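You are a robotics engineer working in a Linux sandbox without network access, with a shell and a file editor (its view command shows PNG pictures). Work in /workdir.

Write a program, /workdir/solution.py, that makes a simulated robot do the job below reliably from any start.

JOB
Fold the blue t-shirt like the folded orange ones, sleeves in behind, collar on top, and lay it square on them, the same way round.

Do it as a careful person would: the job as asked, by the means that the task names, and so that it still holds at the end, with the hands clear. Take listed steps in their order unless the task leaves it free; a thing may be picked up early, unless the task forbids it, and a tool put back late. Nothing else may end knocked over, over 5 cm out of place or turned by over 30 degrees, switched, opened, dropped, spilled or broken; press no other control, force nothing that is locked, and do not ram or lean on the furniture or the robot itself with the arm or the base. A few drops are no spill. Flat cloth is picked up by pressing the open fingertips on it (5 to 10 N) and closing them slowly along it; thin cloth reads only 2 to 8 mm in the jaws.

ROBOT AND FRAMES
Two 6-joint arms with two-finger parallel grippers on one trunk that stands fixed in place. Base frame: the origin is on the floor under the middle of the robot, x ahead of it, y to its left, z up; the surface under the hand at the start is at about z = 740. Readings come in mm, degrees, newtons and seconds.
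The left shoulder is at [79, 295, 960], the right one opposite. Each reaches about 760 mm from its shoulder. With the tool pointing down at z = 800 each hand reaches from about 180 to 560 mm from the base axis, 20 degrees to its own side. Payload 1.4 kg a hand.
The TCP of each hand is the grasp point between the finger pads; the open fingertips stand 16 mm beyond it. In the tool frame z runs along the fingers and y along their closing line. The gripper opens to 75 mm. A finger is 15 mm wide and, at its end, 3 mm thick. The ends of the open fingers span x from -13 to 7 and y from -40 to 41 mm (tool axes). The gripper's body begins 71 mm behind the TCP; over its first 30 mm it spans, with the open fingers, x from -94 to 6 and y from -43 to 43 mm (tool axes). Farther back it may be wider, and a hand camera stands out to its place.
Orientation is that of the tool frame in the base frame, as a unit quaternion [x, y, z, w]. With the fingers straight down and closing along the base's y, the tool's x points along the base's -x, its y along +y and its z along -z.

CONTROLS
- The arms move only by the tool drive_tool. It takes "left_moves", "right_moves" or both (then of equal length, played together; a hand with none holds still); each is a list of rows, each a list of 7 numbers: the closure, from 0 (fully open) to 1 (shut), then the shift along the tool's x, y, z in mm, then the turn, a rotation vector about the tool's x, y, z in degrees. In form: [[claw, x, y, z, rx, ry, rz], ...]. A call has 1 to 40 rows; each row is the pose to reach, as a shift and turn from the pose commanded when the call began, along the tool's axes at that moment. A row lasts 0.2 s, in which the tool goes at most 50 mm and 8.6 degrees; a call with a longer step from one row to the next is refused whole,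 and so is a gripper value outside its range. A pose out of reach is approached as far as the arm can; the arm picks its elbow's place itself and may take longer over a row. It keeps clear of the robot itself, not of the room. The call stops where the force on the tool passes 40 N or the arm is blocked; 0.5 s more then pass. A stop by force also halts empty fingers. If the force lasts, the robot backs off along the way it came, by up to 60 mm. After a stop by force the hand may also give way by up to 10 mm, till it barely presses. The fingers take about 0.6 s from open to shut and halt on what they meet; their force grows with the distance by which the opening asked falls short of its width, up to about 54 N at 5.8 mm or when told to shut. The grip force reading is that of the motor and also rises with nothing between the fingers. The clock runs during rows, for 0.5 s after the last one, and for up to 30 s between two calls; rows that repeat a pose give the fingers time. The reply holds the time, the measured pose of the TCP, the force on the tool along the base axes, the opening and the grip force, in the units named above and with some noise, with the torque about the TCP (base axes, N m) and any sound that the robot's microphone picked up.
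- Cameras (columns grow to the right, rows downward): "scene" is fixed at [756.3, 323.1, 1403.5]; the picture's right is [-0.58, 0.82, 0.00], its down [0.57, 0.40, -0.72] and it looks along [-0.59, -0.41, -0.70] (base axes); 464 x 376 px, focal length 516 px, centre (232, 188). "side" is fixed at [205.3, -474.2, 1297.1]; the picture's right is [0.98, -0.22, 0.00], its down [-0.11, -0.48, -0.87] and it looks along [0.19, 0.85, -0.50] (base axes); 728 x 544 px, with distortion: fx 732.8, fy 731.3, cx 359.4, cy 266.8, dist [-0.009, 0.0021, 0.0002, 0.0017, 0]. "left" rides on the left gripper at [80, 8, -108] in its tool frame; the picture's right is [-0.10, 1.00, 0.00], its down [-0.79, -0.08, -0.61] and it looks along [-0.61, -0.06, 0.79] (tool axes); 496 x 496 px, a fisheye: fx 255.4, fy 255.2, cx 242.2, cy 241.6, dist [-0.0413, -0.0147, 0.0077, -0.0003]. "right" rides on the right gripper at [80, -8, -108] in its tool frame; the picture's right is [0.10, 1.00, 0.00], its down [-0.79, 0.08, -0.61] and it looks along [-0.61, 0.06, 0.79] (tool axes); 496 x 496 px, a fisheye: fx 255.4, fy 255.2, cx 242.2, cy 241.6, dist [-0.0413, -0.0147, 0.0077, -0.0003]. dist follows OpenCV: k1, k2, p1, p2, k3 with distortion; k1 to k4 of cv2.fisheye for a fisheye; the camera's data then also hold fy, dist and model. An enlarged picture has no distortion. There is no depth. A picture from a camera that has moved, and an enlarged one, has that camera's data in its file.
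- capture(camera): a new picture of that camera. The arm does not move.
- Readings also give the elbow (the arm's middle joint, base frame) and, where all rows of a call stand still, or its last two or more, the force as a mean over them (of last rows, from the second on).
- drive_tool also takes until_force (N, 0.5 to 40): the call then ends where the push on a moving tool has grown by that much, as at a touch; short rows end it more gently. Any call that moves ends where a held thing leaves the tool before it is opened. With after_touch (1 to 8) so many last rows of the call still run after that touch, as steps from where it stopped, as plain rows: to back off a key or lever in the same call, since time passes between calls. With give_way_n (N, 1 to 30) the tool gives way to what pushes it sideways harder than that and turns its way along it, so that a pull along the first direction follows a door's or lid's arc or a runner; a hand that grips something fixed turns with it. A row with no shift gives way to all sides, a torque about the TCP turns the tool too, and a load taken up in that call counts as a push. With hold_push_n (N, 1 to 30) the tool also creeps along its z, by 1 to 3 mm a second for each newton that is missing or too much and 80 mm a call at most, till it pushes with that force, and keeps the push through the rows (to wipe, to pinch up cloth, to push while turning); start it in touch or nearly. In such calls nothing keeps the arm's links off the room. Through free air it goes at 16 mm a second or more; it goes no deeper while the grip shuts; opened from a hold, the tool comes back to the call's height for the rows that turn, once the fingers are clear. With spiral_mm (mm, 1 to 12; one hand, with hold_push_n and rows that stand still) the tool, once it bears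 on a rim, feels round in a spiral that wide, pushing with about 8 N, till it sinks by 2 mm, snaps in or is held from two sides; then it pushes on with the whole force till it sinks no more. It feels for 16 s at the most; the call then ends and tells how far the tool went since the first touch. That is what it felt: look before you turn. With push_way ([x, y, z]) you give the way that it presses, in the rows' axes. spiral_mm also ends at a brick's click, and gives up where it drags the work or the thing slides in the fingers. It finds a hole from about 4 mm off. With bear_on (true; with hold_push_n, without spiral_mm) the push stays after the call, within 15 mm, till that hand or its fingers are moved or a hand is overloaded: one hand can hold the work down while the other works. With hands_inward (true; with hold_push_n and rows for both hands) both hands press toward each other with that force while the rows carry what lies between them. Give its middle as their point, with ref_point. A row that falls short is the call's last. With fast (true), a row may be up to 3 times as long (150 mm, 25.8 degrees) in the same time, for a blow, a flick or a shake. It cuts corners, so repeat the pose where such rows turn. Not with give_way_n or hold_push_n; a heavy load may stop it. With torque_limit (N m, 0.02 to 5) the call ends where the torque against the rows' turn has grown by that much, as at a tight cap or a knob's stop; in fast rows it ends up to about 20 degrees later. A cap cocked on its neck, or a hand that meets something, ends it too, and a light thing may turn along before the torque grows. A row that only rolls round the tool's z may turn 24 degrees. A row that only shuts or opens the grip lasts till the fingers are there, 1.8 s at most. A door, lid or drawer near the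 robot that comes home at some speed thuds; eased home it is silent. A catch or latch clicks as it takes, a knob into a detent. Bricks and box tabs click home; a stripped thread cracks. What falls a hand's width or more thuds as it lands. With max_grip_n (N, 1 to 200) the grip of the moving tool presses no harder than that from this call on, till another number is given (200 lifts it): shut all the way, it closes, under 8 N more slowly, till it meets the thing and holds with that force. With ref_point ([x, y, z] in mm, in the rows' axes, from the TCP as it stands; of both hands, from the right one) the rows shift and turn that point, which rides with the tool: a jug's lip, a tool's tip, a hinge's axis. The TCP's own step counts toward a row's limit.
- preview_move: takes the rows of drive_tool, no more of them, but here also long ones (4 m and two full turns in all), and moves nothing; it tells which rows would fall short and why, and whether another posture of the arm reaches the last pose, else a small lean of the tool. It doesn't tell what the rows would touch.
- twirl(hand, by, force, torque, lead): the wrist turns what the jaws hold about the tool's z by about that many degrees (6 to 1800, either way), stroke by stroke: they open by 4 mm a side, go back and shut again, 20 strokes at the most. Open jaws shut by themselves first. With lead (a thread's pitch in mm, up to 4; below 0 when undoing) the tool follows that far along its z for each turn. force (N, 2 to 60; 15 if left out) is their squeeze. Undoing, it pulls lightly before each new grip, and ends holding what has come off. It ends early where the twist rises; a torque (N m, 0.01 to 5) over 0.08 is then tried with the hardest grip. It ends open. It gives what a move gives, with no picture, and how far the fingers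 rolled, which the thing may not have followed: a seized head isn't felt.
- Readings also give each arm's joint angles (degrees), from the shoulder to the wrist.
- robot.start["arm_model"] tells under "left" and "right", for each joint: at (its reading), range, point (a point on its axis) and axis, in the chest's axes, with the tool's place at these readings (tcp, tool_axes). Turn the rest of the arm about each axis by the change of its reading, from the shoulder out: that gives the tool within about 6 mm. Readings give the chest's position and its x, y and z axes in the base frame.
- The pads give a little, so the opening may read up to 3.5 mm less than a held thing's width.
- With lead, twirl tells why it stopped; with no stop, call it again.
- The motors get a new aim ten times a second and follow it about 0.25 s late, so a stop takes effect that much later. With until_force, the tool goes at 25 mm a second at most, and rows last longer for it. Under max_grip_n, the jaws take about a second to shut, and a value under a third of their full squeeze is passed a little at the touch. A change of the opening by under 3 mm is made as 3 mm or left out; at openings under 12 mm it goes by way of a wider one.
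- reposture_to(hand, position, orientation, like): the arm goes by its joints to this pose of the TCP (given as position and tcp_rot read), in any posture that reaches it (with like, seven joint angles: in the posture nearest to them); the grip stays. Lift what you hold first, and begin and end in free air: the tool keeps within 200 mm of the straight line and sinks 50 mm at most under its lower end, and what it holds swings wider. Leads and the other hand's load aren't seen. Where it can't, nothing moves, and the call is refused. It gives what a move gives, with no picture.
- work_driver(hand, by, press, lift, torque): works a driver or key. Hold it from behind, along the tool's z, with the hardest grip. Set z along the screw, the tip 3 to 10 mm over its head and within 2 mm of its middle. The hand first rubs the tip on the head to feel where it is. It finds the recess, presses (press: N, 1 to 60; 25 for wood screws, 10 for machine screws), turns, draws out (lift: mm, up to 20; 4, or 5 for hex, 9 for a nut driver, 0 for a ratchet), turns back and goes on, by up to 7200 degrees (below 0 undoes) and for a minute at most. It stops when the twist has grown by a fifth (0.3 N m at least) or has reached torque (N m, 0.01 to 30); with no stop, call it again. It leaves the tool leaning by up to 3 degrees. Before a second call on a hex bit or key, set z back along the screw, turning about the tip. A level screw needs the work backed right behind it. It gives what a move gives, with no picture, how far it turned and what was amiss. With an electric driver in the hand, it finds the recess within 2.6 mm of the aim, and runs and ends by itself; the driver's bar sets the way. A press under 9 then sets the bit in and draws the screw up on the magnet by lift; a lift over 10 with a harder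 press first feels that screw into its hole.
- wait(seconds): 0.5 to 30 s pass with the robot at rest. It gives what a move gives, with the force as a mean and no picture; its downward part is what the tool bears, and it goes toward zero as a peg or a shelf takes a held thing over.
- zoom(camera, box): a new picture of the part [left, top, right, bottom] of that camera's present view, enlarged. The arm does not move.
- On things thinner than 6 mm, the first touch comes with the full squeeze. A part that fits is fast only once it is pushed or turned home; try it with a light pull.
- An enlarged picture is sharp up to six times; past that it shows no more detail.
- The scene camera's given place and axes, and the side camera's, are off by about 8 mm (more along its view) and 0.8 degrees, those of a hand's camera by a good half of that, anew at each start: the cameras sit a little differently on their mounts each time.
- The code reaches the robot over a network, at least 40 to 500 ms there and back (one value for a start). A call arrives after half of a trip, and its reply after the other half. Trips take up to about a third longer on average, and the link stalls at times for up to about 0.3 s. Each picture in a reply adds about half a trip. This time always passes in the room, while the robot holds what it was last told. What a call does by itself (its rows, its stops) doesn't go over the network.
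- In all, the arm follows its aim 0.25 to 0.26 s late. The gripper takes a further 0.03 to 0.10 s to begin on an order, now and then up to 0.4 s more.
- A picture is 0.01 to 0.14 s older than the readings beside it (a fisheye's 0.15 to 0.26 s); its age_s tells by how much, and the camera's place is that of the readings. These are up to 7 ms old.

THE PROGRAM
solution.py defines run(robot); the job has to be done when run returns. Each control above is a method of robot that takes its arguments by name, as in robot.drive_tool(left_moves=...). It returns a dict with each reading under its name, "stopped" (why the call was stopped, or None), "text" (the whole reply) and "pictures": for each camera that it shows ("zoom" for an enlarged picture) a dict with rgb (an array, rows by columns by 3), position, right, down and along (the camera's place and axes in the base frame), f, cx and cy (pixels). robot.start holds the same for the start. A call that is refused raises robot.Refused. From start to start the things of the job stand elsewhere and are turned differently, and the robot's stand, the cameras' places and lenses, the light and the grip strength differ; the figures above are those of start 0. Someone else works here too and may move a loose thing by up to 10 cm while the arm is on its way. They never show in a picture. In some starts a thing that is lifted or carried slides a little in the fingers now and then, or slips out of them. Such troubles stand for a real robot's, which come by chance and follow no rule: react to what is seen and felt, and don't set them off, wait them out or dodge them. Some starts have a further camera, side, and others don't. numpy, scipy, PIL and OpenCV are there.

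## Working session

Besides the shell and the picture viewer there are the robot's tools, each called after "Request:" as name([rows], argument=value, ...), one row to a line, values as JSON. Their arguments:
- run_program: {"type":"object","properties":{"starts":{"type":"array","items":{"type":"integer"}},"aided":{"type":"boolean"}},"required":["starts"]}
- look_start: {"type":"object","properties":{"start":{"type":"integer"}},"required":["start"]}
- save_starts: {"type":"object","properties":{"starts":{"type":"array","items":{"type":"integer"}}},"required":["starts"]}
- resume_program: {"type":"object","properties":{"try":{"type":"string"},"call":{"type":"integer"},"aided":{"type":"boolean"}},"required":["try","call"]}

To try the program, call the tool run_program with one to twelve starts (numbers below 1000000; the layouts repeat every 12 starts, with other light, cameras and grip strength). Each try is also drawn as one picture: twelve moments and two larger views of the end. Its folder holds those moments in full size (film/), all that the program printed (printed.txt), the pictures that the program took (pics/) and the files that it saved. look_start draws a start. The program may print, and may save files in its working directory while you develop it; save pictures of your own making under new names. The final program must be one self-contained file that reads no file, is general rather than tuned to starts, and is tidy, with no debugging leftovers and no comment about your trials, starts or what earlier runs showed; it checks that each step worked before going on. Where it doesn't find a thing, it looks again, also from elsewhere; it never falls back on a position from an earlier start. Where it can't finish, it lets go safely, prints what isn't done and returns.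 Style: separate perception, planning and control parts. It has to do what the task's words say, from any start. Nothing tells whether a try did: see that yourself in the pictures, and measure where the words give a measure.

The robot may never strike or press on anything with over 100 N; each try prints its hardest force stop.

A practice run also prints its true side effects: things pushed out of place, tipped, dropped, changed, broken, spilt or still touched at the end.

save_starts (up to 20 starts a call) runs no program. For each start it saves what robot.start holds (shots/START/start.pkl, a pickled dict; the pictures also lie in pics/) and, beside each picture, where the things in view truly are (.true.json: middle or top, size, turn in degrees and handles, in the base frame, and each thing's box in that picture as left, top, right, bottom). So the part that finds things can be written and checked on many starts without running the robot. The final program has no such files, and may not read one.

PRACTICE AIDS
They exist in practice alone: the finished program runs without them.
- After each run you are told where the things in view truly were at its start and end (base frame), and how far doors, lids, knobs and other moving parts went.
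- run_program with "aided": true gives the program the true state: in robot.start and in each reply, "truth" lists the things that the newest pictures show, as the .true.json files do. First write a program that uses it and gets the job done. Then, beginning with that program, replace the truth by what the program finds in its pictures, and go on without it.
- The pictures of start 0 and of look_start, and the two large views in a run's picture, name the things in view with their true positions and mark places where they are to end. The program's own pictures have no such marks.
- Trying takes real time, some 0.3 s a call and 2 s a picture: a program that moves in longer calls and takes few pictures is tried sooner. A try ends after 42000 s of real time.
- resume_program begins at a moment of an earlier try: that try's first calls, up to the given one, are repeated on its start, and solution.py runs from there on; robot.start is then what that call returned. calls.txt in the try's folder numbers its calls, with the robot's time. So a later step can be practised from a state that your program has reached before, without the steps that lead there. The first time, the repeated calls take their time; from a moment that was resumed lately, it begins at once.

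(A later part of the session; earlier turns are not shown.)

```bash
cd /workdir; cat src/g_control.py src/h_job.py; cat dev/trial.py dev/exp_m3.py dev/exp_m1.py
```

```text
# ======================================================================================
# Control: the arms and their cameras
# ======================================================================================

MAX_ROWS, MAX_CALL_TURN, PLAIN_SHIFT, PLAIN_TURN = 40, 160.0, 49.5, 8.5


class Stopped(Failure):
    """A move did not run to its end."""


class Arms:
    """Plays rows of true poses on the robot, and takes pictures with the hands' cameras."""

    def __init__(self, robot, calibration):
        self.robot, self.calibration = robot, calibration
        self.space = Space(calibration)
        self.reply = robot.start
        self.aims = [self._read_frame(hand) for hand in HANDS]
        self.take_bearings()

    def _read_frame(self, hand):
        return (np.array(self.reply[hand + "_position"], float),
                Rotation.from_quat(self.reply[hand + "_tcp_rot"]).as_matrix())

    def _read_joints(self, hand):
        return np.delete(np.array(self.reply[hand + "_joint angles"], float), 2)

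    def pose(self, hand):
        return self.calibration.true_pose(hand, self._read_joints(hand))

    def opening(self, hand):
        return self.reply[hand + "_grip_width"]

    def holds_cloth(self, hand):
        return 1.2 < self.opening(hand) < 16

    def take_bearings(self):
        """Go on from where the hands truly are."""
        widths = np.array([min(self.opening(hand), OPENING) for hand in HANDS])
        self.row = Row(np.array([self.pose(hand) for hand in HANDS]), widths * (widths > 16), np.zeros(2))

    def picture(self, hand, box=None):
        if box is None:
            data = self.robot.capture(camera=hand)["pictures"][hand]
        else:
            data = self.robot.zoom(camera=hand, box=box)["pictures"]["zoom"]
        return self.calibration.locate(Picture(hand, data, self._read_joints(hand)))

    @contextlib.contextmanager
    def route(self, rise=0.0):
        """A route from where the hands are, to be filled with legs; it is played, higher by `rise`, as the block ends."""
        route = Route(self.space, self.row)
        yield route
        self.play([replace(row, poses=lifted(row.poses, rise)) for row in route.rows()])

    def open_jaws(self):
        self.reply = self.robot.drive_tool(left_moves=[[0.0] * 7] * 3, right_moves=[[0.0] * 7] * 3)
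        self.take_bearings()

    def _aims(self, row):
        """The TCP frames to command so that the soft arms truly stand and push as the row says."""
        aims = []
        for hand, pose, push in zip(HANDS, row.poses, row.pushes):
            joints = joints_for(hand, pose)
            tip, axes = tool_frame(hand, self.calibration.readings_for(hand, joints) + yielding(hand, joints, push))
            aims.append((tip - FINGERTIP * axes[:, 2], axes))
        return aims

    def play(self, rows):
        while rows:
            moves, aims, fast = ([], []), self.aims, False
            for row in rows[:MAX_ROWS]:
                ahead = self._aims(row)
                turns = [turn_between(old[1], new[1]) for old, new in zip(self.aims, ahead)]
                if norm(np.array(turns)).max() > MAX_CALL_TURN:
                    break
                for i, (place, axes) in enumerate(ahead):
                    origin, frame = self.aims[i]
                    fast |= norm(place - aims[i][0]) > PLAIN_SHIFT or norm(turn_between(aims[i][1], axes)) > PLAIN_TURN
                    moves[i].append(np.r_[1 - row.widths[i] / OPENING, frame.T @ (place - origin), turns[i]].tolist())
                aims = ahead
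            self._drive(moves, bool(fast), aims, rows[len(moves[0]) - 1])
            rows = rows[len(moves[0]):]

    def _drive(self, moves, fast, aims, last):
        preview = self.robot.preview_move(left_moves=moves[0], right_moves=moves[1])["text"]
        if "fall short" in preview:
            raise Unreachable(preview)
        self.reply = self.robot.drive_tool(left_moves=moves[0], right_moves=moves[1], fast=fast)
        self.aims, self.row = aims, last
        if self.reply["stopped"] or "out of reach" in self.reply["text"]:
            self.aims = [self._read_frame(hand) for hand in HANDS]
            self.take_bearings()
            raise Stopped(self.reply["stopped"] or "a hand fell short")


# ======================================================================================
# The job. Each step looks whether the one before it worked, acts, and names the step that follows.
# ======================================================================================

MAX_STEPS = 22


class Job:
    def __init__(self, robot):
        self.calibration = Calibration(robot.start)
        self.arms = Arms(robot, self.calibration)
        self.space = self.arms.space
        self.planner = self.laid = self.pile_home = self.stacked = None
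        self.whereabouts = np.array([450.0, 0.0])
        self.kinds = []

    def do(self):
        self.get_bearings()
        self.go_on(self.spread)

    def go_on(self, step):
        failures = 0
        for _ in range(MAX_STEPS):
            try:
                step, failures = step(), 0
            except (Failure, self.arms.robot.Refused) as trouble:
                print(f"{step.__name__}: {trouble}")
                self.set_down()
                failures += 1
                if failures > 1:
                    step = self.spread
            if step is None:
                return
        raise Failure("the shirt is not folded and stacked")

    # ---- Looking ----

    def take_pictures(self, poses):
        with self.arms.route() as route:
            route.move({hand: poses.get(hand, survey_pose(hand, self.whereabouts)) for hand in HANDS}, QUICK)
            route.pause(2)
        return [self.arms.picture(hand) for hand in poses]

    def sweep(self):
        return [picture for joints in SWEEP
                for picture in self.take_pictures({hand: pose_at(hand, np.array(joints, float)) for hand in HANDS})]

    def search(self, colour, heights, pictures=None):
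        """Roughly where the garment of this colour is, from the picture of a sweep that shows the most of it."""
        surveys = [Survey([picture], self.calibration.table, colour, heights) for picture in pictures or self.sweep()]
        found = [survey for survey in surveys if survey.found]
        if not found:
            raise Failure(f"nothing {colour.__name__} is on the table")
        return np.median([survey.centre for survey in found], axis=0)

    def get_bearings(self):
        pictures = self.sweep()
        if self.calibration.fit(pictures) < 0.6 and self.calibration.fit(self.sweep()) < 0.4:
            raise Failure("the table's edges are not clear")
        self.arms.take_bearings()
        pictures = [self.calibration.locate(picture) for picture in pictures]
        self.whereabouts = self.search(Picture.blue, FLAT, pictures)
        self.look_at_pile(self.search(Picture.orange, PILED, pictures))

    def survey(self, poses, colour, heights):
        pictures = self.take_pictures(poses)
        survey = Survey(pictures, self.calibration.table, colour, heights)
        if survey.found:
            outline = at_height(survey.outline, heights[-1])
            pictures += [self.arms.picture(picture.hand, picture.box_around(outline)) for picture in pictures]
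            survey = Survey(pictures, self.calibration.table, colour, heights)
        return survey

    def overlook(self, place):
        near = min(HANDS, key=lambda hand: norm(place - shoulder(hand)[:2]))
        return {near: overlook_pose(self.space, near, place)}

    def look_at_pile(self, place):
        for _ in range(3):
            survey = self.survey(self.overlook(place), Picture.orange, PILED)
            if survey.found and survey.face_up and not survey.cut_off:
                known = self.space.pile
                self.space.pile = Rectangle.around(survey.outline).facing(survey.centre - survey.print_centre)
                if not known or norm(known.centre - self.space.pile.centre) > 20:
                    self.planner = Planner(self.space)
                return
            place = survey.centre if survey.found else self.search(Picture.orange, PILED)
        raise Failure("the pile of orange shirts was not found")

    def look_at_shirt(self, heights=FLAT):
        for attempt in range(3):
            poses = {} if heights == STACKED else {hand: survey_pose(hand, self.whereabouts) for hand in HANDS}
            if attempt == 1 or not poses:
                poses.update(self.overlook(self.whereabouts))
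            survey = self.survey(poses, Picture.blue, heights)
            self.whereabouts = survey.centre if survey.found else self.search(Picture.blue, FLAT)
            if survey.found and (attempt == 2 or not survey.cut_off):
                return survey
        raise Failure("the blue shirt was not found")

    # ---- Handling ----

    def pinch(self, poses, width, slide=(0.0, 0.0)):
        with self.arms.route() as route:
            add_pinch(route, poses, width, slide)
        if not all(self.arms.holds_cloth(hand) for hand in poses):
            raise Failure("a pinch came up empty")

    def pull_taut(self, span, height):
        """Spread the hands till they lag behind their aim; returns the length of the cloth between them."""
        gap = span.gap
        while span.gap - gap < 24 and span.gap < 600:
            span = span.moved(wider=55)
            try:
                with self.arms.route() as route:
                    route.move(span.poses(self.space, height), BRISK)
                    route.pause(1)
            except Unreachable:
                break
            gap = norm(self.arms.pose("left")[:3] - self.arms.pose("right")[:3])
        return gap - 8

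    def tow(self, tow):
        self.pinch({tow.hand: tow.pose}, NARROW, -(GRIP - 3) * heading(tow.stops[0][2]))
        with self.arms.route() as route:
            add_tow(route, tow.hand, tow.stops)
        self.whereabouts = tow.stops[-1][0] - 100 * heading(tow.stops[-1][2])

    def shove(self, shove):
        """Feel for the table beside the pile, then push along it."""
        self.pile_home = self.pile_home or self.space.pile
        with self.arms.route() as route:
            add_probe(route, shove.hand, backed(shove.poses[0]), shove.width)
        self.space.pile = None
        try:
            with self.arms.route(np.clip(self.arms.pose(shove.hand)[2] - TABLE_Z, -14, 3) - 4) as route:
                add_shove(route, shove.hand, shove.poses)
        finally:
            self.space.pile = shove.end

    def set_down(self):
        """After a mishap: lay on the table whatever still hangs from a hand, open the jaws and lift them."""
        for _ in range(3):
            self.arms.take_bearings()
            holding = [hand for hand in HANDS if self.arms.holds_cloth(hand) and self.arms.pose(hand)[2] > TABLE_Z + 100]
            try:
                with self.arms.route() as route:
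                    route.jaws([hand for hand in HANDS if hand not in holding], OPENING)
                    route.pause(2)
                    if holding:
                        add_lowering(route, holding[-1], self.planner.home)
                        self.whereabouts = self.planner.home.span.moved(150).middle
                    route.move({hand: lifted(route.end(hand), max(TABLE_Z + 130 - route.end(hand)[2], 0)) for hand in HANDS}, BRISK)
                return
            except Failure as trouble:
                print(f"letting go: {trouble}")
        self.arms.open_jaws()

    # ---- Steps ----

    def spread(self, survey=None):
        """Hang the shirt from both hands, shake it and lay it out; from a fold line, this makes the first long fold."""
        lie = Lie(survey or self.look_at_shirt())
        holds = list(outline_holds(lie.survey, self.laid))
        if lie.known:
            holds += [*lengthwise_holds(lie), *corner_holds(lie)]
        holds.sort(key=lambda hold: hold.cost + 0.5 * self.kinds[-4:].count(hold.kind) * (hold.kind != "outline"))
        hold, poses, lay, collar = self.planner.spreading(lie, holds, self.arms.row)
        self.kinds.append(hold.kind)
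        self.laid = None
        self.pinch(poses, hold.width)
        hanging, height = lay.span.moved(0.45 * lay.travel, -12), hold.hang + 70
        with self.arms.route() as route:
            add_carry(route, hanging, height, QUICK)
        if hold.slack:
            hanging = replace(hanging, gap=self.pull_taut(hanging, height) - 10)
            found = self.planner.lay(hold, hanging.gap + 10, np.sign(lay.travel), collar)
            lay = replace(found, span=replace(found.span, yaws=lay.span.yaws, limit=lay.span.limit))
        with self.arms.route() as route:
            route.move(hanging.poses(self.space, height), BRISK)
            add_shakes(route, hanging, height)
            add_lay(route, lay.span, lay.travel, hold.hang, 8 if hold.lengthwise else 13)
        self.laid, self.whereabouts = lay.span, lay.span.moved(0.45 * lay.travel).middle
        return self.tuck if collar else self.spread

    def tuck(self):
        """Fold the second side in behind, which leaves a strip."""
        survey = self.look_at_shirt()
        fold = second_fold(Lie(survey))
        if fold is None:
            return self.spread(survey)
        poses, way = self.planner.tucking(*fold)
        self.laid = None
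        self.pinch(poses, NARROW, GRIP * fold[1])
        with self.arms.route() as route:
            add_tuck(route, Span.held_by(poses), way)
        return self.halve

    def halve(self):
        """Lift the strip by its middle and lay it with the lower half underneath."""
        survey = self.look_at_shirt(FOLDED)
        strip = survey.face_up and survey.box(survey.print_centre - survey.centre)
        if not strip or not is_neat(survey, strip, (440, 505), (170, 232), 18):
            return self.spread(survey)
        middle = strip.point(strip.local(survey.outline)[:, 0].max() - FOLDED_LENGTH, 0)
        across = left_of(strip.along)
        edges = survey.shape.stretch(middle, across) + [SIDE_INSET, -SIDE_INSET]
        plan = self.planner.halving(Span.between(*(middle + edges[::-1, None] * across)), strip.width + 15, self.arms.row)
        if not plan:
            self.tow(self.planner.haul(strip, (0, 180), lambda moved: self.planner.halving_cost(moved.centre, moved.angle)))
            return self.halve
        poses, lay = plan
        self.pinch(poses, NARROW)
        with self.arms.route() as route:
            add_halving(route, lay)
        self.whereabouts = lay.span.moved(HALF_HANG / 2).middle
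        return self.stack

    def stack(self):
        """Push the pile to where both hands reach over it, and lay the folded shirt on it."""
        survey = self.look_at_shirt(FOLDED)
        packet = survey.face_up and survey.frame(survey.centre - survey.print_centre)
        if not packet or not is_neat(survey, packet, (205, 280), (175, 260), 30):
            return self.spread(survey)
        for _ in range(8):
            self.look_at_pile(self.space.pile.centre)
            if self.planner.stacking_cost(self.space.pile) <= STACKING_COST:
                break
            self.shove(self.planner.berthing(self.space.pile, packet))
        poses = self.planner.stacking(packet, shoulder_spots(survey, packet))
        self.pinch(poses, NARROW, -(GRIP - 3) * packet.along)
        poses = {hand: self.arms.pose(hand) for hand in HANDS}
        with self.arms.route() as route:
            add_stacking(route, Span.held_by(poses), *self.planner.pile_lay(packet, poses))
        return self.inspect

    def look_at_stack(self):
        """See the shirt on the pile; the pile under it has moved as the shirt has."""
        self.whereabouts = self.space.pile.centre
        packet = self.look_at_shirt(STACKED).frame(self.space.pile.along)
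        self.stacked = self.stacked or (self.space.pile, packet)
        self.space.pile = self.stacked[0].carried(self.stacked[1], packet)
        return packet

    def inspect(self):
        self.look_at_stack()
        if not self.pile_home or misplacement(self.space.pile, self.pile_home) < 4:
            return None
        self.shove(self.planner.shove(self.space.pile, lambda moved: misplacement(moved, self.pile_home)))
        return self.inspect


def is_neat(survey, box, lengths, widths, ragged):
    return (lengths[0] < box.length < lengths[1] and widths[0] < box.width < widths[1]
            and box.outside(survey.outline).max() < ragged)


def run(robot):
    job = Job(robot)
    try:
        job.do()
        print("The blue shirt lies folded on the pile.")
    except (Failure, robot.Refused) as trouble:
        job.set_down()
        print(f"Not done: {trouble}")
"""dev wrapper: runs the job with logs, drawings and saved states"""
from dbg import *
import sol
from sol import *
from kit import mine
def mosaic(pictures,centre,z,half=380,cell=1.5):
    g=Grid(centre-half,centre+half,cell);best=np.full(g.shape,-1e9);im=np.zeros((*g.shape,3),np.float32)
    for p in pictures:
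        px=g.pixels(p,z);ok=sample(~grow(shrink(p.robot(),2),4),px)>.9
        w=np.where(ok,-norm(g.points-p.position[:2])*(1 if p.fisheye is not None else .3),-1e8);u=w>best;im[u]=sample(p.rgb,px)[u];best[u]=w[u]
    im=np.clip(im*1.25,0,255).astype(np.uint8)[...,::-1].transpose(1,0,2)[::-1,::-1].copy()
    return im,lambda P:np.round(g.shape[0]-1-g.to_cells(np.asarray(P)[...,:2])[...,::-1]).astype(np.int32)
def slim(p): return dict(hand=p.hand,joints=p.joints,rgb=p.rgb,cx=p.centre[0],cy=p.centre[1],f=p.focal[0],fy=p.focal[1],dist=p.fisheye,model='fisheye' if p.fisheye is not None else '',position=p.position,axes=p.axes)
def fat(d):
    p=Picture(d['hand'],d,d['joints']);p.position,p.axes=d['position'],d['axes'];return p
def f0(x): return np.round(x).astype(int).tolist()
def rect(r): return f'c{f0(r.centre)} a{r.angle:.1f} L{r.length:.0f} W{r.width:.0f}'
class View:
    "the newest top view, drawn on as plans are made"
    im=None
    @classmethod
    def save(c):
        if c.im is not None: cv2.imwrite(c.name,c.im)
    @classmethod
    def poly(c,P,col=(0,0,255),closed=True):
        if c.im is not None: cv2.polylines(c.im,[c.T(P)],closed,col,1);c.save()
    @classmethod
    def mark(c,p,t='',col=(0,255,0)):
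        if c.im is not None: q=tuple(c.T(p).tolist());cv2.circle(c.im,q,3,col,-1);cv2.putText(c.im,t,(q[0]+5,q[1]-3),0,.45,col,1);c.save()
    @classmethod
    def text(c,t):
        if c.im is not None: c.line+=16;cv2.putText(c.im,t,(4,c.line),0,.5,(0,0,0),3);cv2.putText(c.im,t,(4,c.line),0,.5,(255,255,255),1);c.save()
_Survey=sol.Survey
class Survey(_Survey):
    def __init__(s,pictures,*a): super().__init__(pictures,*a);s.pictures=pictures
sol.Survey=Survey
def wrapfn(owner,name,after):
    old=getattr(owner,name)
    def new(*a,**k): t=time.time();r=old(*a,**k);after(r,*a,**k);return r
    setattr(owner,name,new)
def said(*a): log('>>',*a)
def _lie(r,s,survey):
    said('lie score',round(s.spread.score),'origin',f0(s.spread.origin),'angle',round(s.spread.angle),'wings',round(s.wing(1),2),round(s.wing(-1),2),'face',survey.face_up);View.poly(s.spread.on_table(SHIRT));View.text(f'fit {s.spread.score:.0f}')
wrapfn(sol.Lie,'__init__',_lie)
def _spreading(r,s,lie,holds,start):
    h,poses,lay,col=r;said('HOLD',h.kind,round(h.cost,1),'rank',[id(x) for x in holds].index(id(h)),'gap',round(norm(h.spots[0]-h.spots[1])),'slack',h.slack,'lay',f0(lay.span.middle),lay.span.angle,round(lay.travel),round(lay.cost,1),col,'| first',[(x.kind,round(float(x.cost),1)) for x in holds[:5]]);View.text(f'{h.kind} {h.cost:.1f} {col or ""} {lay.travel:.0f}')
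wrapfn(sol.Planner,'spreading',_spreading)
wrapfn(sol.Planner,'packet_lay',lambda r,*a:said('packet lay',f0(r.span.middle),r.span.angle,round(r.travel),round(r.cost,1),f0(r.span.yaws)))

wrapfn(_Survey,'box',lambda r,s,up:(said('box',rect(r),'ragged',round(r.outside(s.outline).max()),round(r.outside(s.outline).min())),View.poly(r.corners(),(0,255,255)),View.text(rect(r))))
wrapfn(_Survey,'frame',lambda r,s,up:said('frame',rect(r)))
wrapfn(sol.Planner,'pile_lay',lambda r,*a:said('pile lay',f0(r[0].span.middle),round(float(r[0].span.angle)),round(r[0].span.gap),round(r[1])))
class Trial(Job):
    def __init__(s,robot):
        super().__init__(robot);s.robot=robot;s.k=0;s.step='start'
    def survey(s,poses,colour,heights):
        S=super().survey(poses,colour,heights);s.k+=1;b=blue(s.robot.truth);tag=f'{s.k:02d}_{s.step}_{colour.__name__}'
        pickle.dump(dict(pictures=[slim(p) for p in S.pictures],table=s.calibration.table,heights=heights,truth=s.robot.truth,pile=s.space.pile,laid=s.laid,yaw=bearing(mine(s.calibration,[1,0,0])),call=s.robot.n),open(f'look_{tag}.pkl','wb'))
        small=heights!=FLAT and s.step!='halve'
        View.im,View.T=mosaic(S.pictures,S.centre if S.found else np.array([450,0.]),TABLE_Z+heights[-1],*((200,.8) if small else (375,1.5)));View.name=f'top_{tag}.png';View.line=0;View.text(f's{start_no()} {tag}')
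        if S.found: View.poly(S.outline,(255,255,255))
        if colour is Picture.blue:
            if s.space.pile: View.poly(s.space.pile.corners(),(0,128,255))
            if b and 'own_corners' in b:
                for p,n in zip(b['own_corners']+[b['neck']],['H0','H1','S0','S1','N']): View.mark(mine(s.calibration,p),n,(0,255,255))
        said('LOOK',tag,'area',int(S.area),'print',int(S.print_area),'cut',S.cut_off,'centre',f0(S.centre) if S.found else None,{k:v for k,v in (b or {}).items() if k in('lies_open','top_z')})
        if heights not in(FLAT,FOLDED): said('truth',[(t['name'][:8],f0(mine(s.calibration,t['centre'])),t.get('yaw'),t.get('tilt')) for t in s.robot.seen if 'shirt' in t['name']])
        return S
    def pinch(s,poses,*a):
        for h,p in poses.items(): View.mark(p,h[0].upper())
        try: super().pinch(poses,*a)
        finally: said('pinch',*[(h[0],f0(p[[0,1,3,4]]),'err',f0((s.arms.pose(h)-p)[:3]),s.arms.opening(h)) for h,p in poses.items()])
    def pull_taut(s,span,height): r=super().pull_taut(span,height);said('taut',round(span.gap),'->',round(r));return r
    def tow(s,t):
        said('tow',t.hand,[(f0(p),round(h),round(float(w))) for p,h,w in t.stops]);View.poly(np.array([p for p,_,_ in t.stops]),(0,255,0),False);super().tow(t)
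    def shove(s,t):
        said('shove',t.hand,t.width,'from',rect(s.space.pile),'to',rect(t.end),'goal',rect(t.goal),f0(t.poses[0]),f0(t.poses[-1]));View.poly(t.poses,(0,255,0),False);super().shove(t)
    def look_at_pile(s,*a): super().look_at_pile(*a);said('pile',rect(s.space.pile))
    def set_down(s): said('SET DOWN',traceback.format_exc(limit=-2));super().set_down()
    def store(s,name):
        d={k:v for k,v in s.__dict__.items() if k not in('arms','robot','planner','space','store')};d.update(aims=s.arms.aims,row=s.arms.row,pile=s.space.pile,next=name)
        pickle.dump(d,open(f'state_{s.robot.n:03d}_{name}.pkl','wb'))
def stepper(name):
    def step(s,*a):
        if not a: s.store(name)
        s.step=name;said('STEP',name,'call',s.robot.n,'t',s.arms.reply['time_s']);return getattr(Job,name)(s,*a)
    step.__name__=name;setattr(Trial,name,step)
for n in ('spread','tuck','halve','stack','inspect'): stepper(n)
class Timeout(BaseException): pass
def trial(robot,state=None,limit=7200,cls=None):
    robot=Spy(robot)
    if state: robot.start={**robot.start,'pictures':pickle.load(open('/workdir/shots/0/start.pkl','rb'))['pictures']}
    job=(cls or Trial)(robot);sol.print=lambda *a:said('PRINT',*a);t0=time.time();store=job.store
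    def timed(name):
        store(name)
        if time.time()-t0>limit and name=='spread': raise Timeout
    job.store=timed
    try:
        if state:
            d=pickle.load(open(f'/workdir/runs/{state}.pkl','rb'));job.calibration=job.arms.calibration=job.space.calibration=d.pop('calibration')
            job.arms.aims,job.arms.row,job.space.pile,first=(d.pop(k) for k in('aims','row','pile','next'));job.__dict__.update(d);job.planner=Planner(job.space);robot.n=int(state.split('state_')[1][:3])
            job.go_on(getattr(job,first))
        else: job.do()
        said('DONE')
    except Timeout: said('TIMEOUT')
    except Exception: said('FAILED',traceback.format_exc())
    said('END',robot.truth);print(open('log.txt').read().count('STEP'),'steps',[l for l in open('log.txt') if l.startswith('>> ') and l[3:7] in('DONE','TIME','FAIL')])
_rows=sol.Route.rows
def rows(s):
    try: return _rows(s)
    except Unreachable:
        least,P=s._bend();m=s.space.margins(P);m[~np.array(s.slack).any((1,2))]=9;k,j=np.unravel_index(m.argmin(),m.shape)
        t=f"NO ROOM point {k}/{len(P)} {[h+n for h in 'LR' for n in ('1','2','3','4','5','6','body','below')][j] if j<16 else 'arms'} {least:.1f} {f0(P[k])} from {f0(P[0])} to {f0(P[-1])}"
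        (said if 'runs' in os.getcwd() else print)(t);raise
sol.Route.rows=rows
from exp_m1 import *
class M3(Trial):
    fixed={}
    def inspect(s):
        snap(s,'stack',at_height(s.space.pile.centre,30),170);return Trial.inspect(s)
    def pinch(s,poses,*a):
        super().pinch(poses,*a);snap(s,'pinch',np.mean(list(poses.values()),0)[:3],170)
from trial import *
def snap(job,tag,at,half=190):
    ims=[]
    for cam in('scene','side'):
        if cam not in job.fixed:
            try: job.fixed[cam]=job.robot.r.capture(camera=cam)['pictures'][cam];job.robot.n+=1
            except Exception: job.fixed[cam]=None
        d=job.fixed[cam]
        if d is None: continue
        l=np.array([d[k] for k in('right','down','along')])@(np.array(at)-d['position']);c=l[:2]/l[2]*d['f']+[d['cx'],d['cy']];H,W=d['rgb'].shape[:2];h=min(half/l[2]*d['f'],H/2-1);c=np.clip(c,h,[W-1-h,H-1-h])
        r=job.robot.r.zoom(camera=cam,box=[int(v) for v in(*(c-h),*(c+h))]);job.robot.n+=1;ims.append(cv2.resize(np.asarray(r['pictures']['zoom']['rgb'])[...,::-1],(400,400)))
        b=blue(r.get('truth'))
    cv2.imwrite(f'snap_{job.robot.n}_{tag}.png',np.hstack(ims))
    if b: P=np.array(b['own_corners']);said('SNAP',tag,'HH',round(norm(P[0]-P[1])),'SS',round(norm(P[2]-P[3])),b['own_corners'],b['neck'])
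class M1(Trial):
    fixed={}
    def set_down(s): raise Timeout
    def halve(s):
        s.store('halve');s.step='halve';survey=s.look_at_shirt(FOLDED);strip=survey.box(survey.print_centre-survey.centre)
        middle=strip.point(strip.local(survey.outline)[:,0].max()-FOLDED_LENGTH,0);across=left_of(strip.along);e=survey.shape.stretch(middle,across);said('waist',e[1]-e[0]);e=e.mean()+np.array([-66,66])
        poses,lay=s.planner.halving(Span.between(*(middle+e[::-1,None]*across)),strip.width+15,s.arms.row);held=Span.held_by(poses)
        s.pinch(poses,NARROW)
        with s.arms.route() as r: add_carry(r,lay.span.moved(lay.travel,-6),HALF_HANG+40,BRISK,HALF_HANG-10)
        said('held',[s.arms.opening(h) for h in HANDS],norm(s.arms.pose('left')[:3]-s.arms.pose('right')[:3]))
        snap(s,'hang',at_height(lay.span.moved(lay.travel).middle,130))
        with s.arms.route() as r: add_lay(r,lay.span,lay.travel,HALF_HANG,15)
        s.whereabouts=lay.span.moved(HALF_HANG/2).middle;s.store('stack');s.step='stack';S=s.look_at_shirt(FOLDED);S.frame(S.centre-S.print_centre);snap(s,'laid',at_height(S.centre,10))
```

```bash
cd /workdir; ls runs/024_start35 runs/025_start35 | head -80; grep -h '^>>' runs/024_start35/log.txt runs/025_start35/log.txt | cut -c1-260
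```

```text
runs/024_start35:
calls.pkl
calls.txt
film
film.png
log.txt
look_10_halve_blue.pkl
look_11_stack_blue.pkl
pics
printed.txt
shot_140_left.pkl
shot_141_right.pkl
shot_142_left_z.pkl
shot_143_right_z.pkl
shot_156_left.pkl
shot_157_right.pkl
shot_158_left_z.pkl
shot_159_right_z.pkl
snap_151_hang.png
snap_161_laid.png
solution.py
state_137_halve.pkl
state_153_stack.pkl
top_10_halve_blue.png
top_11_stack_blue.png

runs/025_start35:
calls.pkl
calls.txt
film
film.png
log.txt
look_11_stack_blue.pkl
look_12_stack_orange.pkl
look_13_stack_orange.pkl
look_14_inspect_blue.pkl
look_15_inspect_blue.pkl
pics
printed.txt
shot_156_left.pkl
shot_157_right.pkl
shot_158_left_z.pkl
shot_159_right_z.pkl
shot_162_right.pkl
shot_163_right_z.pkl
shot_170_right.pkl
shot_171_right_z.pkl
shot_184_right.pkl
shot_185_right_z.pkl
shot_196_right.pkl
shot_197_right_z.pkl
snap_177_pinch.png
snap_181_stack.png
snap_193_stack.png
solution.py
state_153_stack.pkl
state_181_inspect.pkl
state_193_inspect.pkl
state_203_spread.pkl
top_11_stack_blue.png
top_12_stack_orange.png
top_13_stack_orange.png
top_14_inspect_blue.png
top_15_inspect_blue.png
>> LOOK 10_halve_blue area 90143 print 7900 cut False centre [416, 122] {'top_z': 767.0, 'lies_open': 0.55}
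>> box c[415, 118] a-84.5 L447 W197 ragged 15 -10
>> waist 199.0
>> packet lay [320, 300] -20.0 238 1.2 [90, 90]
>> pinch ('l', [478, 132, 6, 0], 'err', [2, 0, -1], 6.2) ('r', [347, 119, 6, 35], 'err', [-2, 2, 2], 6.5)
>> held [5.8, 5.9] 119.96734100299865
>> SNAP hang HH 129 SS 25 [[568.0, 281.0, 782.0], [522.0, 161.0, 772.0], [542.0, 212.0, 821.0], [556.0, 192.0, 827.0]] [570.0, 224.0, 764.0]
>> LOOK 11_stack_blue area 39200 print 1537 cut False centre [408, 266] {'top_z': 775.0, 'lies_open': 0.31}
>> box c[400, 278] a71.6 L190 W225 ragged 29 -93
>> frame c[402, 285] a71.6 L206 W225
>> SNAP laid HH 138 SS 14 [[517.0, 308.0, 747.0], [469.0, 179.0, 745.0], [465.0, 241.0, 746.0], [465.0, 233.0, 758.0]] [530.0, 243.0, 742.0]
>> DONE
>> END [{'name': 'blue t-shirt', 'centre': [409.0, 275.0, 753.0], 'corners': [[465.0, 122.0, 756.0], [548.0, 360.0, 745.0], [337.0, 406.0, 765.0], [274.0, 217.0, 761.0]], 'top_z': 775.0, 'own_corners': [[517.0, 308.0, 747.0], [469.0, 179.0, 745.0], [465.0, 241
>> STEP stack call 153 t 229.3
>> LOOK 11_stack_blue area 48650 print 8775 cut False centre [400, 276] {'top_z': 775.0, 'lies_open': 0.31}
>> box c[396, 276] a-17.9 L229 W209 ragged 16 -14
>> frame c[400, 275] a-17.9 L236 W209
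>> LOOK 12_stack_orange area 42900 print 7268 cut False centre [552, -277] {'top_z': 775.0, 'lies_open': 0.31}
>> truth [('blue t-s', [406, 279, 753], None, None), ('folded o', [572, -286, 771], -111.0, 0), ('folded o', [571, -280, 750], -114.0, 0)]
>> pile c[550, -277] a-20.7 L232 W201
>> shove right 75.0 from c[550, -277] a-20.7 L232 W201 to c[507, -7] a-1.0 L232 W201 goal c[507, -7] a-1.0 L232 W201 [556, -394, 740, -111, -14, 0] [549, -103, 740, -90, -14, 0]
>> LOOK 13_stack_orange area 43362 print 7443 cut False centre [531, -13] {'top_z': 775.0, 'lies_open': 0.31}
>> truth [('blue t-s', [406, 279, 753], None, None), ('folded o', [550, -17, 771], -90.0, 0)]
>> pile c[530, -13] a0.0 L232 W200
>> pinch ('l', [487, 333, -108, 0], 'err', [8, -3, 2], 6.0) ('r', [435, 172, 52, 30], 'err', [8, 2, 3], 3.2)
>> SNAP pinch HH 141 SS 14 [[504.0, 318.0, 748.0], [473.0, 181.0, 753.0], [467.0, 241.0, 745.0], [468.0, 231.0, 755.0]] [516.0, 254.0, 742.0]
>> pile lay [603, -13] -1 165 196
>> SNAP stack HH 210 SS 171 [[621.0, 47.0, 790.0], [423.0, 99.0, 742.0], [529.0, -145.0, 741.0], [575.0, 15.0, 782.0]] [646.0, -4.0, 783.0]
>> STEP inspect call 181 t 276.6
>> LOOK 14_inspect_blue area 64106 print 6743 cut False centre [491, -16] {'top_z': 816.0, 'lies_open': 0.36}
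>> truth [('blue t-s', [504, 0, 785], None, None), ('folded o', [550, -17, 771], -90.0, 0), ('folded o', [548, -14, 750], -92.0, 0)]
>> box c[485, -14] a-7.2 L268 W245 ragged 22 -41
>> frame c[496, -16] a-7.2 L290 W245
>> shove left 0.0 from c[530, -13] a0.0 L232 W200 to c[539, -94] a-3.9 L232 W200 goal c[539, -257] a-11.7 L232 W200 [524, 94, 740, 81, -12, -35] [542, 1, 740, 73, -12, -35]
>> PRINT inspect: stopped in row 4 (left hand): the force on the tool passed its limit at 40 N (the readings are from after the stop); the commanded pose is now the measured one
>> SET DOWN Traceback (most recent call last):
>> SNAP stack HH 210 SS 171 [[621.0, 47.0, 790.0], [423.0, 99.0, 742.0], [529.0, -145.0, 741.0], [575.0, 15.0, 782.0]] [646.0, -4.0, 783.0]
>> STEP inspect call 193 t 290.4
>> LOOK 15_inspect_blue area 65000 print 7031 cut False centre [489, -16] {'top_z': 816.0, 'lies_open': 0.36}
>> truth [('blue t-s', [504, 0, 785], None, None), ('folded o', [550, -17, 771], -90.0, 0), ('folded o', [548, -14, 750], -92.0, 0)]
>> box c[483, -14] a-7.7 L267 W249 ragged 25 -41
>> frame c[495, -15] a-7.7 L290 W249
>> shove left 0.0 from c[529, -13] a-0.5 L232 W200 to c[539, -97] a-2.5 L232 W200 goal c[549, -267] a-6.6 L232 W200 [520, 95, 740, 81, -12, -35] [535, -2, 740, 73, -12, -35]
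>> PRINT inspect: stopped in row 6 (left hand): the force on the tool passed its limit at 46 N (the readings are from after the stop); the commanded pose is now the measured one
>> SET DOWN Traceback (most recent call last):
>> TIMEOUT
>> END [{'name': 'blue t-shirt', 'centre': [505.0, -6.0, 785.0], 'corners': [[381.0, -85.0, 755.0], [615.0, -134.0, 791.0], [649.0, 87.0, 775.0], [363.0, 90.0, 745.0]], 'top_z': 818.0, 'own_corners': [[622.0, 45.0, 790.0], [424.0, 100.0, 742.0], [529.0, -145.0
```

```bash
cd /workdir; python3 dev/mont.py /tmp/m.png 3 500 runs/024_start35/top_*.png runs/025_start35/top_*stack_blue.png runs/025_start35/snap_*pinch.png runs/024_start35/snap_*hang.png runs/024_start35/snap_*laid.png; cat dev/mont.py dev/dry2.py dev/fake.py dev/dbg.py dev/kit.py
```

```text
import sys,cv2,numpy as np,pickle
# mont.py out cols size files...
out,cols,size=sys.argv[1],int(sys.argv[2]),int(sys.argv[3]);ims=[]
for f in sys.argv[4:]:
    im=pickle.load(open(f,'rb'))['pic']['rgb'][...,::-1].copy() if f.endswith('.pkl') else cv2.imread(f)
    k=size/max(im.shape[:2]);im=cv2.resize(im,None,fx=k,fy=k,interpolation=cv2.INTER_AREA if k<1 else cv2.INTER_CUBIC)
    ims.append(im)
H=max(i.shape[0] for i in ims);W=max(i.shape[1] for i in ims)
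ims=[np.pad(i,((0,H-i.shape[0]),(0,W-i.shape[1]),(0,0))) for i in ims]
while len(ims)%cols: ims.append(np.zeros_like(ims[0]))
cv2.imwrite(out,np.vstack([np.hstack(ims[i:i+cols]) for i in range(0,len(ims),cols)]))
"""dry run of the end game from a saved strip"""
import sys;sys.path.insert(0,'/workdir/dev')
from dry import *
import trial
class Dry2(Job):
    def __init__(s,state,look):
        d=pickle.load(open(f'/workdir/runs/{state}.pkl','rb'));s.fake=Fake(0);s.fake.verbose=False;s.fake.p=dict(zip(HANDS,d['aims']));s.fake.start.update(s.fake.reply())
        s.calibration=d['calibration'];s.arms=Arms(s.fake,s.calibration);s.space=s.arms.space;s.space.pile=d['pile'];s.arms.row=d['row'];s.planner=Planner(s.space);s.laid=s.pile_home=s.stacked=None;s.kinds=[];s.shapes=[];s.marks=[];s.whereabouts=d['whereabouts']
        s.fake.reply0=s.fake.reply;s.fake.reply=lambda:{**s.fake.reply0(),**{h+'_grip_width':5. if s.closed[h] else 60. for h in HANDS}};s.closed={h:False for h in HANDS}
        dr=s.fake.drive_tool
        def drive(**kw):
            for h in HANDS: s.closed[h]=kw[h+'_moves'][-1][0]>.95
            return dr(**kw)
        s.fake.drive_tool=drive
        L=pickle.load(open(f'/workdir/runs/{look}.pkl','rb'));S=Survey([trial.fat(p) for p in L['pictures']],L['table'],Picture.blue,FOLDED);s.box=replace(S.box(S.print_centre-S.centre),length=470,width=204);print('strip',trial.rect(s.box))
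        P=s.planner;pl=Planner.packet_lay
        def packet_lay(*a): s.pl=r=pl(*a);print('   packet',r.span.middle,r.span.angle,r.travel,round(r.cost,1),np.array(r.span.yaws));return r
        Planner.packet_lay=packet_lay
    def look_at_pile(s,p): s.go(s.overlook(p));s.planner=Planner(s.space)
    def go(s,poses):
        with s.arms.route() as r: r.move({h:poses.get(h,survey_pose(h,s.whereabouts)) for h in HANDS},QUICK)
    def look_at_shirt(s,heights=FLAT):
        if heights==STACKED: s.box=s.space.pile
        s.go(s.overlook(s.whereabouts) if heights==STACKED else {});P=s.box.corners();s.shapes.append(P)
        return synth2(P,s.box.point(s.box.length/2-170,0))
    def spread(s,survey=None): print('   REJECTED');raise SystemExit
    def pinch(s,poses,*a):
        s.marks+=[p[:2] for p in poses.values()];print('      pinch',*[np.round(p[[0,1,3,4]]) for p in poses.values()]);super().pinch(poses,*a)
    def halve(s):
        r=super().halve()
        if r==s.stack: s.box=Rectangle(s.pl.span.moved(FOLDED_LENGTH/2-GRIP).middle,s.pl.span.angle,241,210)
        return r
    def shove(s,t): print('   shove',t.hand,t.width,trial.rect(t.end));super().shove(t)
    def tow(s,t):
        super().tow(t);(a,_,w0),(b,_,w1)=t.stops[0],t.stops[-1];R=rot_z(w1-w0)[:2,:2];s.box=replace(s.box,centre=b+R@(s.box.centre-a),angle=s.box.angle+w1-w0)
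        print('   tow',t.hand,a,round(w0),'->',b,round(w1));s.marks+=[p for p,_,_ in t.stops]
    def set_down(s): print('   SET DOWN');traceback.print_exc(limit=-4);raise SystemExit
if __name__=='__main__':
    import glob
    st=sys.argv[1];last=lambda p:sorted(glob.glob(f'/workdir/runs/018_start{st}/{p}'))[0][14:-4]
    t=time.time();J=Dry2(last('state_*halve*'),last('look_*halve*'))
    try: J.go_on(J.halve)
    except SystemExit: pass
    print('  time',round(time.time()-t),'sim',round(J.fake.t))
"""kinematic stand-in to catch errors before a slow run"""
from kit import *
def frame_joints(h,p,R):
    yaw,lean,tilt=Rotation.from_matrix(R@TOOL_DOWN).as_euler("ZXY",degrees=True);return joints_for(h,np.r_[p+16*R[:,2],yaw,-tilt,lean])
class Fake:
    class Refused(Exception):pass
    def __init__(s,st,aim=None):
        s.start=pickle.load(open(f'/workdir/shots/{st}/start.pkl','rb'));s.st=st;s.t=0;s.verbose=True
        s.truth=pickle.load(open(f'/workdir/dev/cal_{st}.pkl','rb'))[2];s.start['truth']=s.truth
        s.p={h:(np.array(s.start[h+'_position']),Rotation.from_quat(s.start[h+'_tcp_rot']).as_matrix()) for h in HANDS}
        if aim:
            a=pickle.load(open(f'/workdir/runs/{aim}.pkl','rb'));s.p=dict(a) if isinstance(a,dict) else dict(zip(HANDS,a));s.start.update(s.reply())
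    def reply(s):
        r={'stopped':None,'text':'','time_s':round(s.t,1),'truth':s.truth}
        for h in HANDS:
            r[h+'_position']=s.p[h][0].tolist();r[h+'_tcp_rot']=Rotation.from_matrix(s.p[h][1]).as_quat();r[h+'_force']=[0,0,0];r[h+'_grip_width']=5.
            r[h+'_joint angles']=np.insert(frame_joints(h,*s.p[h]),2,0)
        return r
    def drive_tool(s,fast=False,**kw):
        for h in HANDS:
            if h+'_moves' not in kw: continue
            p0,R0=s.p[h];assert len(kw[h+'_moves'])<=40
            for row in kw[h+'_moves']:
                p,R=p0+R0@row[1:4],R0@rot_vector(row[4:]);k=3 if fast else 1
                assert 0<=row[0]<=1 and norm(p-s.p[h][0])<=50*k and norm(turn_between(s.p[h][1],R))<=8.6*k,(norm(p-s.p[h][0]),norm(turn_between(s.p[h][1],R)))
                s.p[h]=p,R
            n=len(kw[h+'_moves'])
        s.t+=n*.2+.8;return s.reply()
    def wait(s,seconds): s.t+=seconds;return s.reply()
    def capture(s,camera): return {'pictures':{camera:s.start['pictures'][camera]},'truth':s.truth}
    def zoom(s,camera,box): return {'pictures':{'zoom':s.start['pictures'][camera]},'truth':s.truth}
    def preview_move(s,**kw):
        Q={}
        for h in HANDS:
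            p0,R0=s.p[h];Q[h]=np.array([frame_joints(h,p0+R0@row[1:4],R0@rot_vector(row[4:])) for row in kw[h+'_moves']])
        m=[joint_margins(Q[h]) for h in HANDS];B=[arm_balls(h,Q[h]) for h in HANDS];b=[body_gap(h,x) for h,x in zip(HANDS,B)];g=arms_gap(*B)
        if s.verbose: print('preview',len(g),'joint',[int(v.min()) for v in m],'body',[int(v.min()) for v in b],'arms',int(g.min()),'at',g.argmin(),'roll',[int(abs(Q[h][:,5]).max()) for h in HANDS])
        return {'text':'every row is in reach'}
"""development wrapper: logs every call and saves pictures"""
import sys,os,time,pickle,traceback
sys.path.insert(0,'/workdir/dev')
import numpy as np
np.set_printoptions(precision=1,suppress=True,linewidth=200)
LOG=None
def log(*a):
    global LOG
    if LOG is None: LOG=open('log.txt','a')
    print(*a,file=LOG,flush=True)
def start_no(): return int(os.getcwd().split('start')[-1].split('_')[0])
def blue(truth):
    for t in truth or []:
        if t['name'].startswith('blue'): return t
class Spy:
    def __init__(s,robot):
        s.r=robot;s.start=robot.start;s.Refused=robot.Refused;s.n=0;s.last=robot.start;s.truth=robot.start.get('truth');s.t0=time.time();s.tag='';s.seen=[]
    def __getattr__(s,name):
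        def call(**kw):
            t=time.time();r=getattr(s.r,name)(**kw);s.n+=1
            if name=='preview_move':
                if 'every row' not in r['text']: log('PREVIEW',r['text'])
                return r
            s.seen=r.get('truth') or s.seen
            if blue(r.get('truth')): s.truth=r['truth']
            if name in('capture','zoom'):
                pic=dict(r['pictures']['zoom' if name=='zoom' else kw['camera']])
                pickle.dump({'pic':pic,'cam':kw['camera'],'read':{k:v for k,v in s.last.items() if k not in('pictures','arm_model')},'truth':r.get('truth')},open(f"shot_{s.n:03d}_{kw['camera']}{'_z' if name=='zoom' else ''}.pkl",'wb'))
                log(f"#{s.n} {name} {kw['camera']} real={time.time()-t:.0f}")
            else:
                if 'time_s' in r: s.last=r
                pickle.dump((s.n,name,kw,{k:v for k,v in r.items() if k!='pictures'}),open('calls.pkl','ab'))
                n=max([len(v) for k,v in kw.items() if k.endswith('_moves')]+[0])
                log(f"#{s.n} {name} t={r.get('time_s')} real={time.time()-t:.0f}/{time.time()-s.t0:.0f} rows={n}",{k:v for k,v in kw.items() if not k.endswith('_moves')} or '',
                    *[f"{h[0].upper()} {np.round(r[h+'_position']).astype(int).tolist()} F{np.round(r[h+'_force']).astype(int).tolist()} w{r[h+'_grip_width']}" for h in('left','right') if h+'_position' in r],r.get('stopped') or '')
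                extra=[l for l in r['text'].split('\n') if l and not l.startswith(('left_','right_','time_s','chest','left joints','right joints','truth'))]
                if extra: log('    TEXT',' | '.join(extra)[:400])
            return r
        return call
def draw(S,name,marks=(),polys=(),half=380):
    """top view mosaic: robot at the bottom, its left on the left"""
    import cv2,sol
    c=S.centre if S.found else np.array([450,50.]);g=sol.Grid(c-half,c+half,1.5);best=np.full(g.shape,-1e9);im=np.zeros((*g.shape,3),np.float32)
    for p in S.pictures:
        px=g.pixels(p,sol.CLOTH_Z);ok=sol.sample(~sol.grow(sol.shrink(p.robot(),2),4),px)>.9
        w=np.where(ok,-sol.norm(g.points-p.position[:2])*(1 if p.fisheye is not None else .5),-1e8);u=w>best;im[u]=sol.sample(p.rgb,px)[u];best[u]=w[u]
    im=np.clip(im*1.25,0,255).astype(np.uint8)[...,::-1].copy()
    T=lambda P:(g.shape[0]-1-g.to_cells(P)[...,::-1]).astype(np.int32)
    im=im.transpose(1,0,2)[::-1,::-1].copy()
    if S.found: cv2.polylines(im,[T(S.outline)],True,(255,255,255),1)
    for P in polys: cv2.polylines(im,[T(np.asarray(P))],True,(0,0,255),1)
    for p,t,col in marks:
        q=tuple(map(int,T(np.asarray(p)[:2])));cv2.circle(im,q,4,col,-1);cv2.putText(im,t,(q[0]+5,q[1]-3),0,.5,col,1)
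    if name: cv2.imwrite(name,im)
    return im
"""helpers for trials"""
from dbg import *
from sol import *
import sol
NAMES=['H0','H1','S0','S1']
PILES={k:((v[0],v[1],771),v[2]) for k,v in enumerate([(560,-316,-92),(450,-377,-80),(494,-412,-107),(443,-321,-93),(141,-578,-158),(611,74,-58),(536,-462,-105),(416,-426,-103),(109,-698,-122),(512,-353,-114),(469,-330,-65),(569,-292,-111)])}
def mine(C,p): return rot_z((C.errors['right'][0]-C.errors['left'][0])/2)@np.array(p,float)
def pile_of(C,st):
    c,yaw=PILES[st%12];return Rectangle(mine(C,c)[:2],yaw+90+bearing(mine(C,[1,0,0])),244,215)
def load_cal(run):
    C=pickle.load(open(f'/workdir/runs/{run}/cal.pkl','rb'))
    if int(run[:3])<14: C.mounts={h:(s-[0,0,16],l) for h,(s,l) in C.mounts.items()}
    return C
def resume(robot,cal,aim):
    C=load_cal(cal);A=Arms(robot,C);a=pickle.load(open(f'/workdir/runs/{aim}.pkl','rb'));A.aims=[a[h] for h in HANDS] if isinstance(a,dict) else a
    A.row.widths=np.array([40.,40]);A.space.pile=pile_of(C,start_no());return C,A
def save(A,tag): pickle.dump(A.aims,open(f'aim_{tag}.pkl','wb'))
def box_for(pic,pts,pad=10):
    px=pic.project(np.c_[pts,np.full(len(pts),750.)]);lo,hi=px.min(0)-pad,px.max(0)+pad;s=min((hi-lo).max(),495);c=np.clip((lo+hi)/2,s/2,496-s/2)
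    return [*(c-s/2),*(c+s/2)]
def do(A,r): t=time.time();rows=r.rows();log('  planned',len(r.wish),'points',len(rows),'rows',round(time.time()-t,2));A.play(rows)
def see(A,C,robot,tag,marks=(),move=True,at=(450,50)):
    if move: r=A.route();r.move({h:survey_pose(h,np.array(at)) for h in HANDS},QUICK);r.pause(2);do(A,r)
    P=[A.picture(h) for h in HANDS];S=Survey(P,C.table)
    S=Survey(P+[A.picture(p.hand,box_for(p,S.outline,14)) for p in P],C.table)
    save(A,tag);b=blue(robot.truth);S.own=np.array([mine(C,p)[:2] for p in b['own_corners']+[b['neck']]]);S.fit=fit_spread(S)[0]
    draw(S,f'top_{tag}.png',[(p,n,(0,255,255)) for p,n in zip(S.own,NAMES+['N'])]+[(p,'',(0,255,0)) for p in marks],[S.fit.on_table(SHIRT)],half=330)
    log('LOOK',tag,'call',robot.n,'area',int(S.area),'print',int(S.print_area),'fit',S.fit,Rectangle.around(S.outline),b)
    return S
def edge_point(S,p,d):
    t=np.arange(0,400,1.);o=S.shape.outside(p+t[:,None]*d)>0
    return p+t[np.argmax(o)]*d
def straight_edge(S,p,d,half=130):
    E=np.array([edge_point(S,p+t*left_of(d),d) for t in np.linspace(-half,half,11)]);c=E.mean(0);v=np.linalg.svd(E-c)[2][0]
    n=left_of(v);return c,n*np.sign(n@d)
def strip_frame(S,up):
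    R=Rectangle.around(S.outline);v=R.along if R.length>R.width else left_of(R.along);v=v*np.sign(v@up)
    c1,n1=straight_edge(S,R.centre,left_of(v),110);c2,n2=straight_edge(S,R.centre,-left_of(v),110)
    v=-left_of(unit(n1-n2));c=(c1+c2)/2;t=(S.outline-c)@v;hem=edge_point(S,c,-v)
    log('STRIP width',norm(c1-c2),'length',t.max()-(hem-c)@v)
    return hem,v,t.max()-(hem-c)@v
def grab(A,P,width,slides=None):
    r=A.route();add_pinch(r,P,width,slides);do(A,r)
    log('GRAB',*[(h,p,'err',A.pose(h)-p,A.opening(h)) for h,p in P.items()])
    if min(A.opening(h) for h in P)<1.2: raise Failure('empty')
def holding(A,P):
    r=A.route();r.jaws(P,0.);return r
def synth(P):
    S=Survey.__new__(Survey);S.grid=g=Grid((-100,-900),(1000,800),CELL);S.mask=filled(g,P);S.shape=Shape(g,S.mask);S.print_area=0
    S.outline=resample(P,4.);S.outline=S.outline if polygon_area(S.outline)>0 else S.outline[::-1];S.centre=g.points[S.mask].mean(0);return S
```

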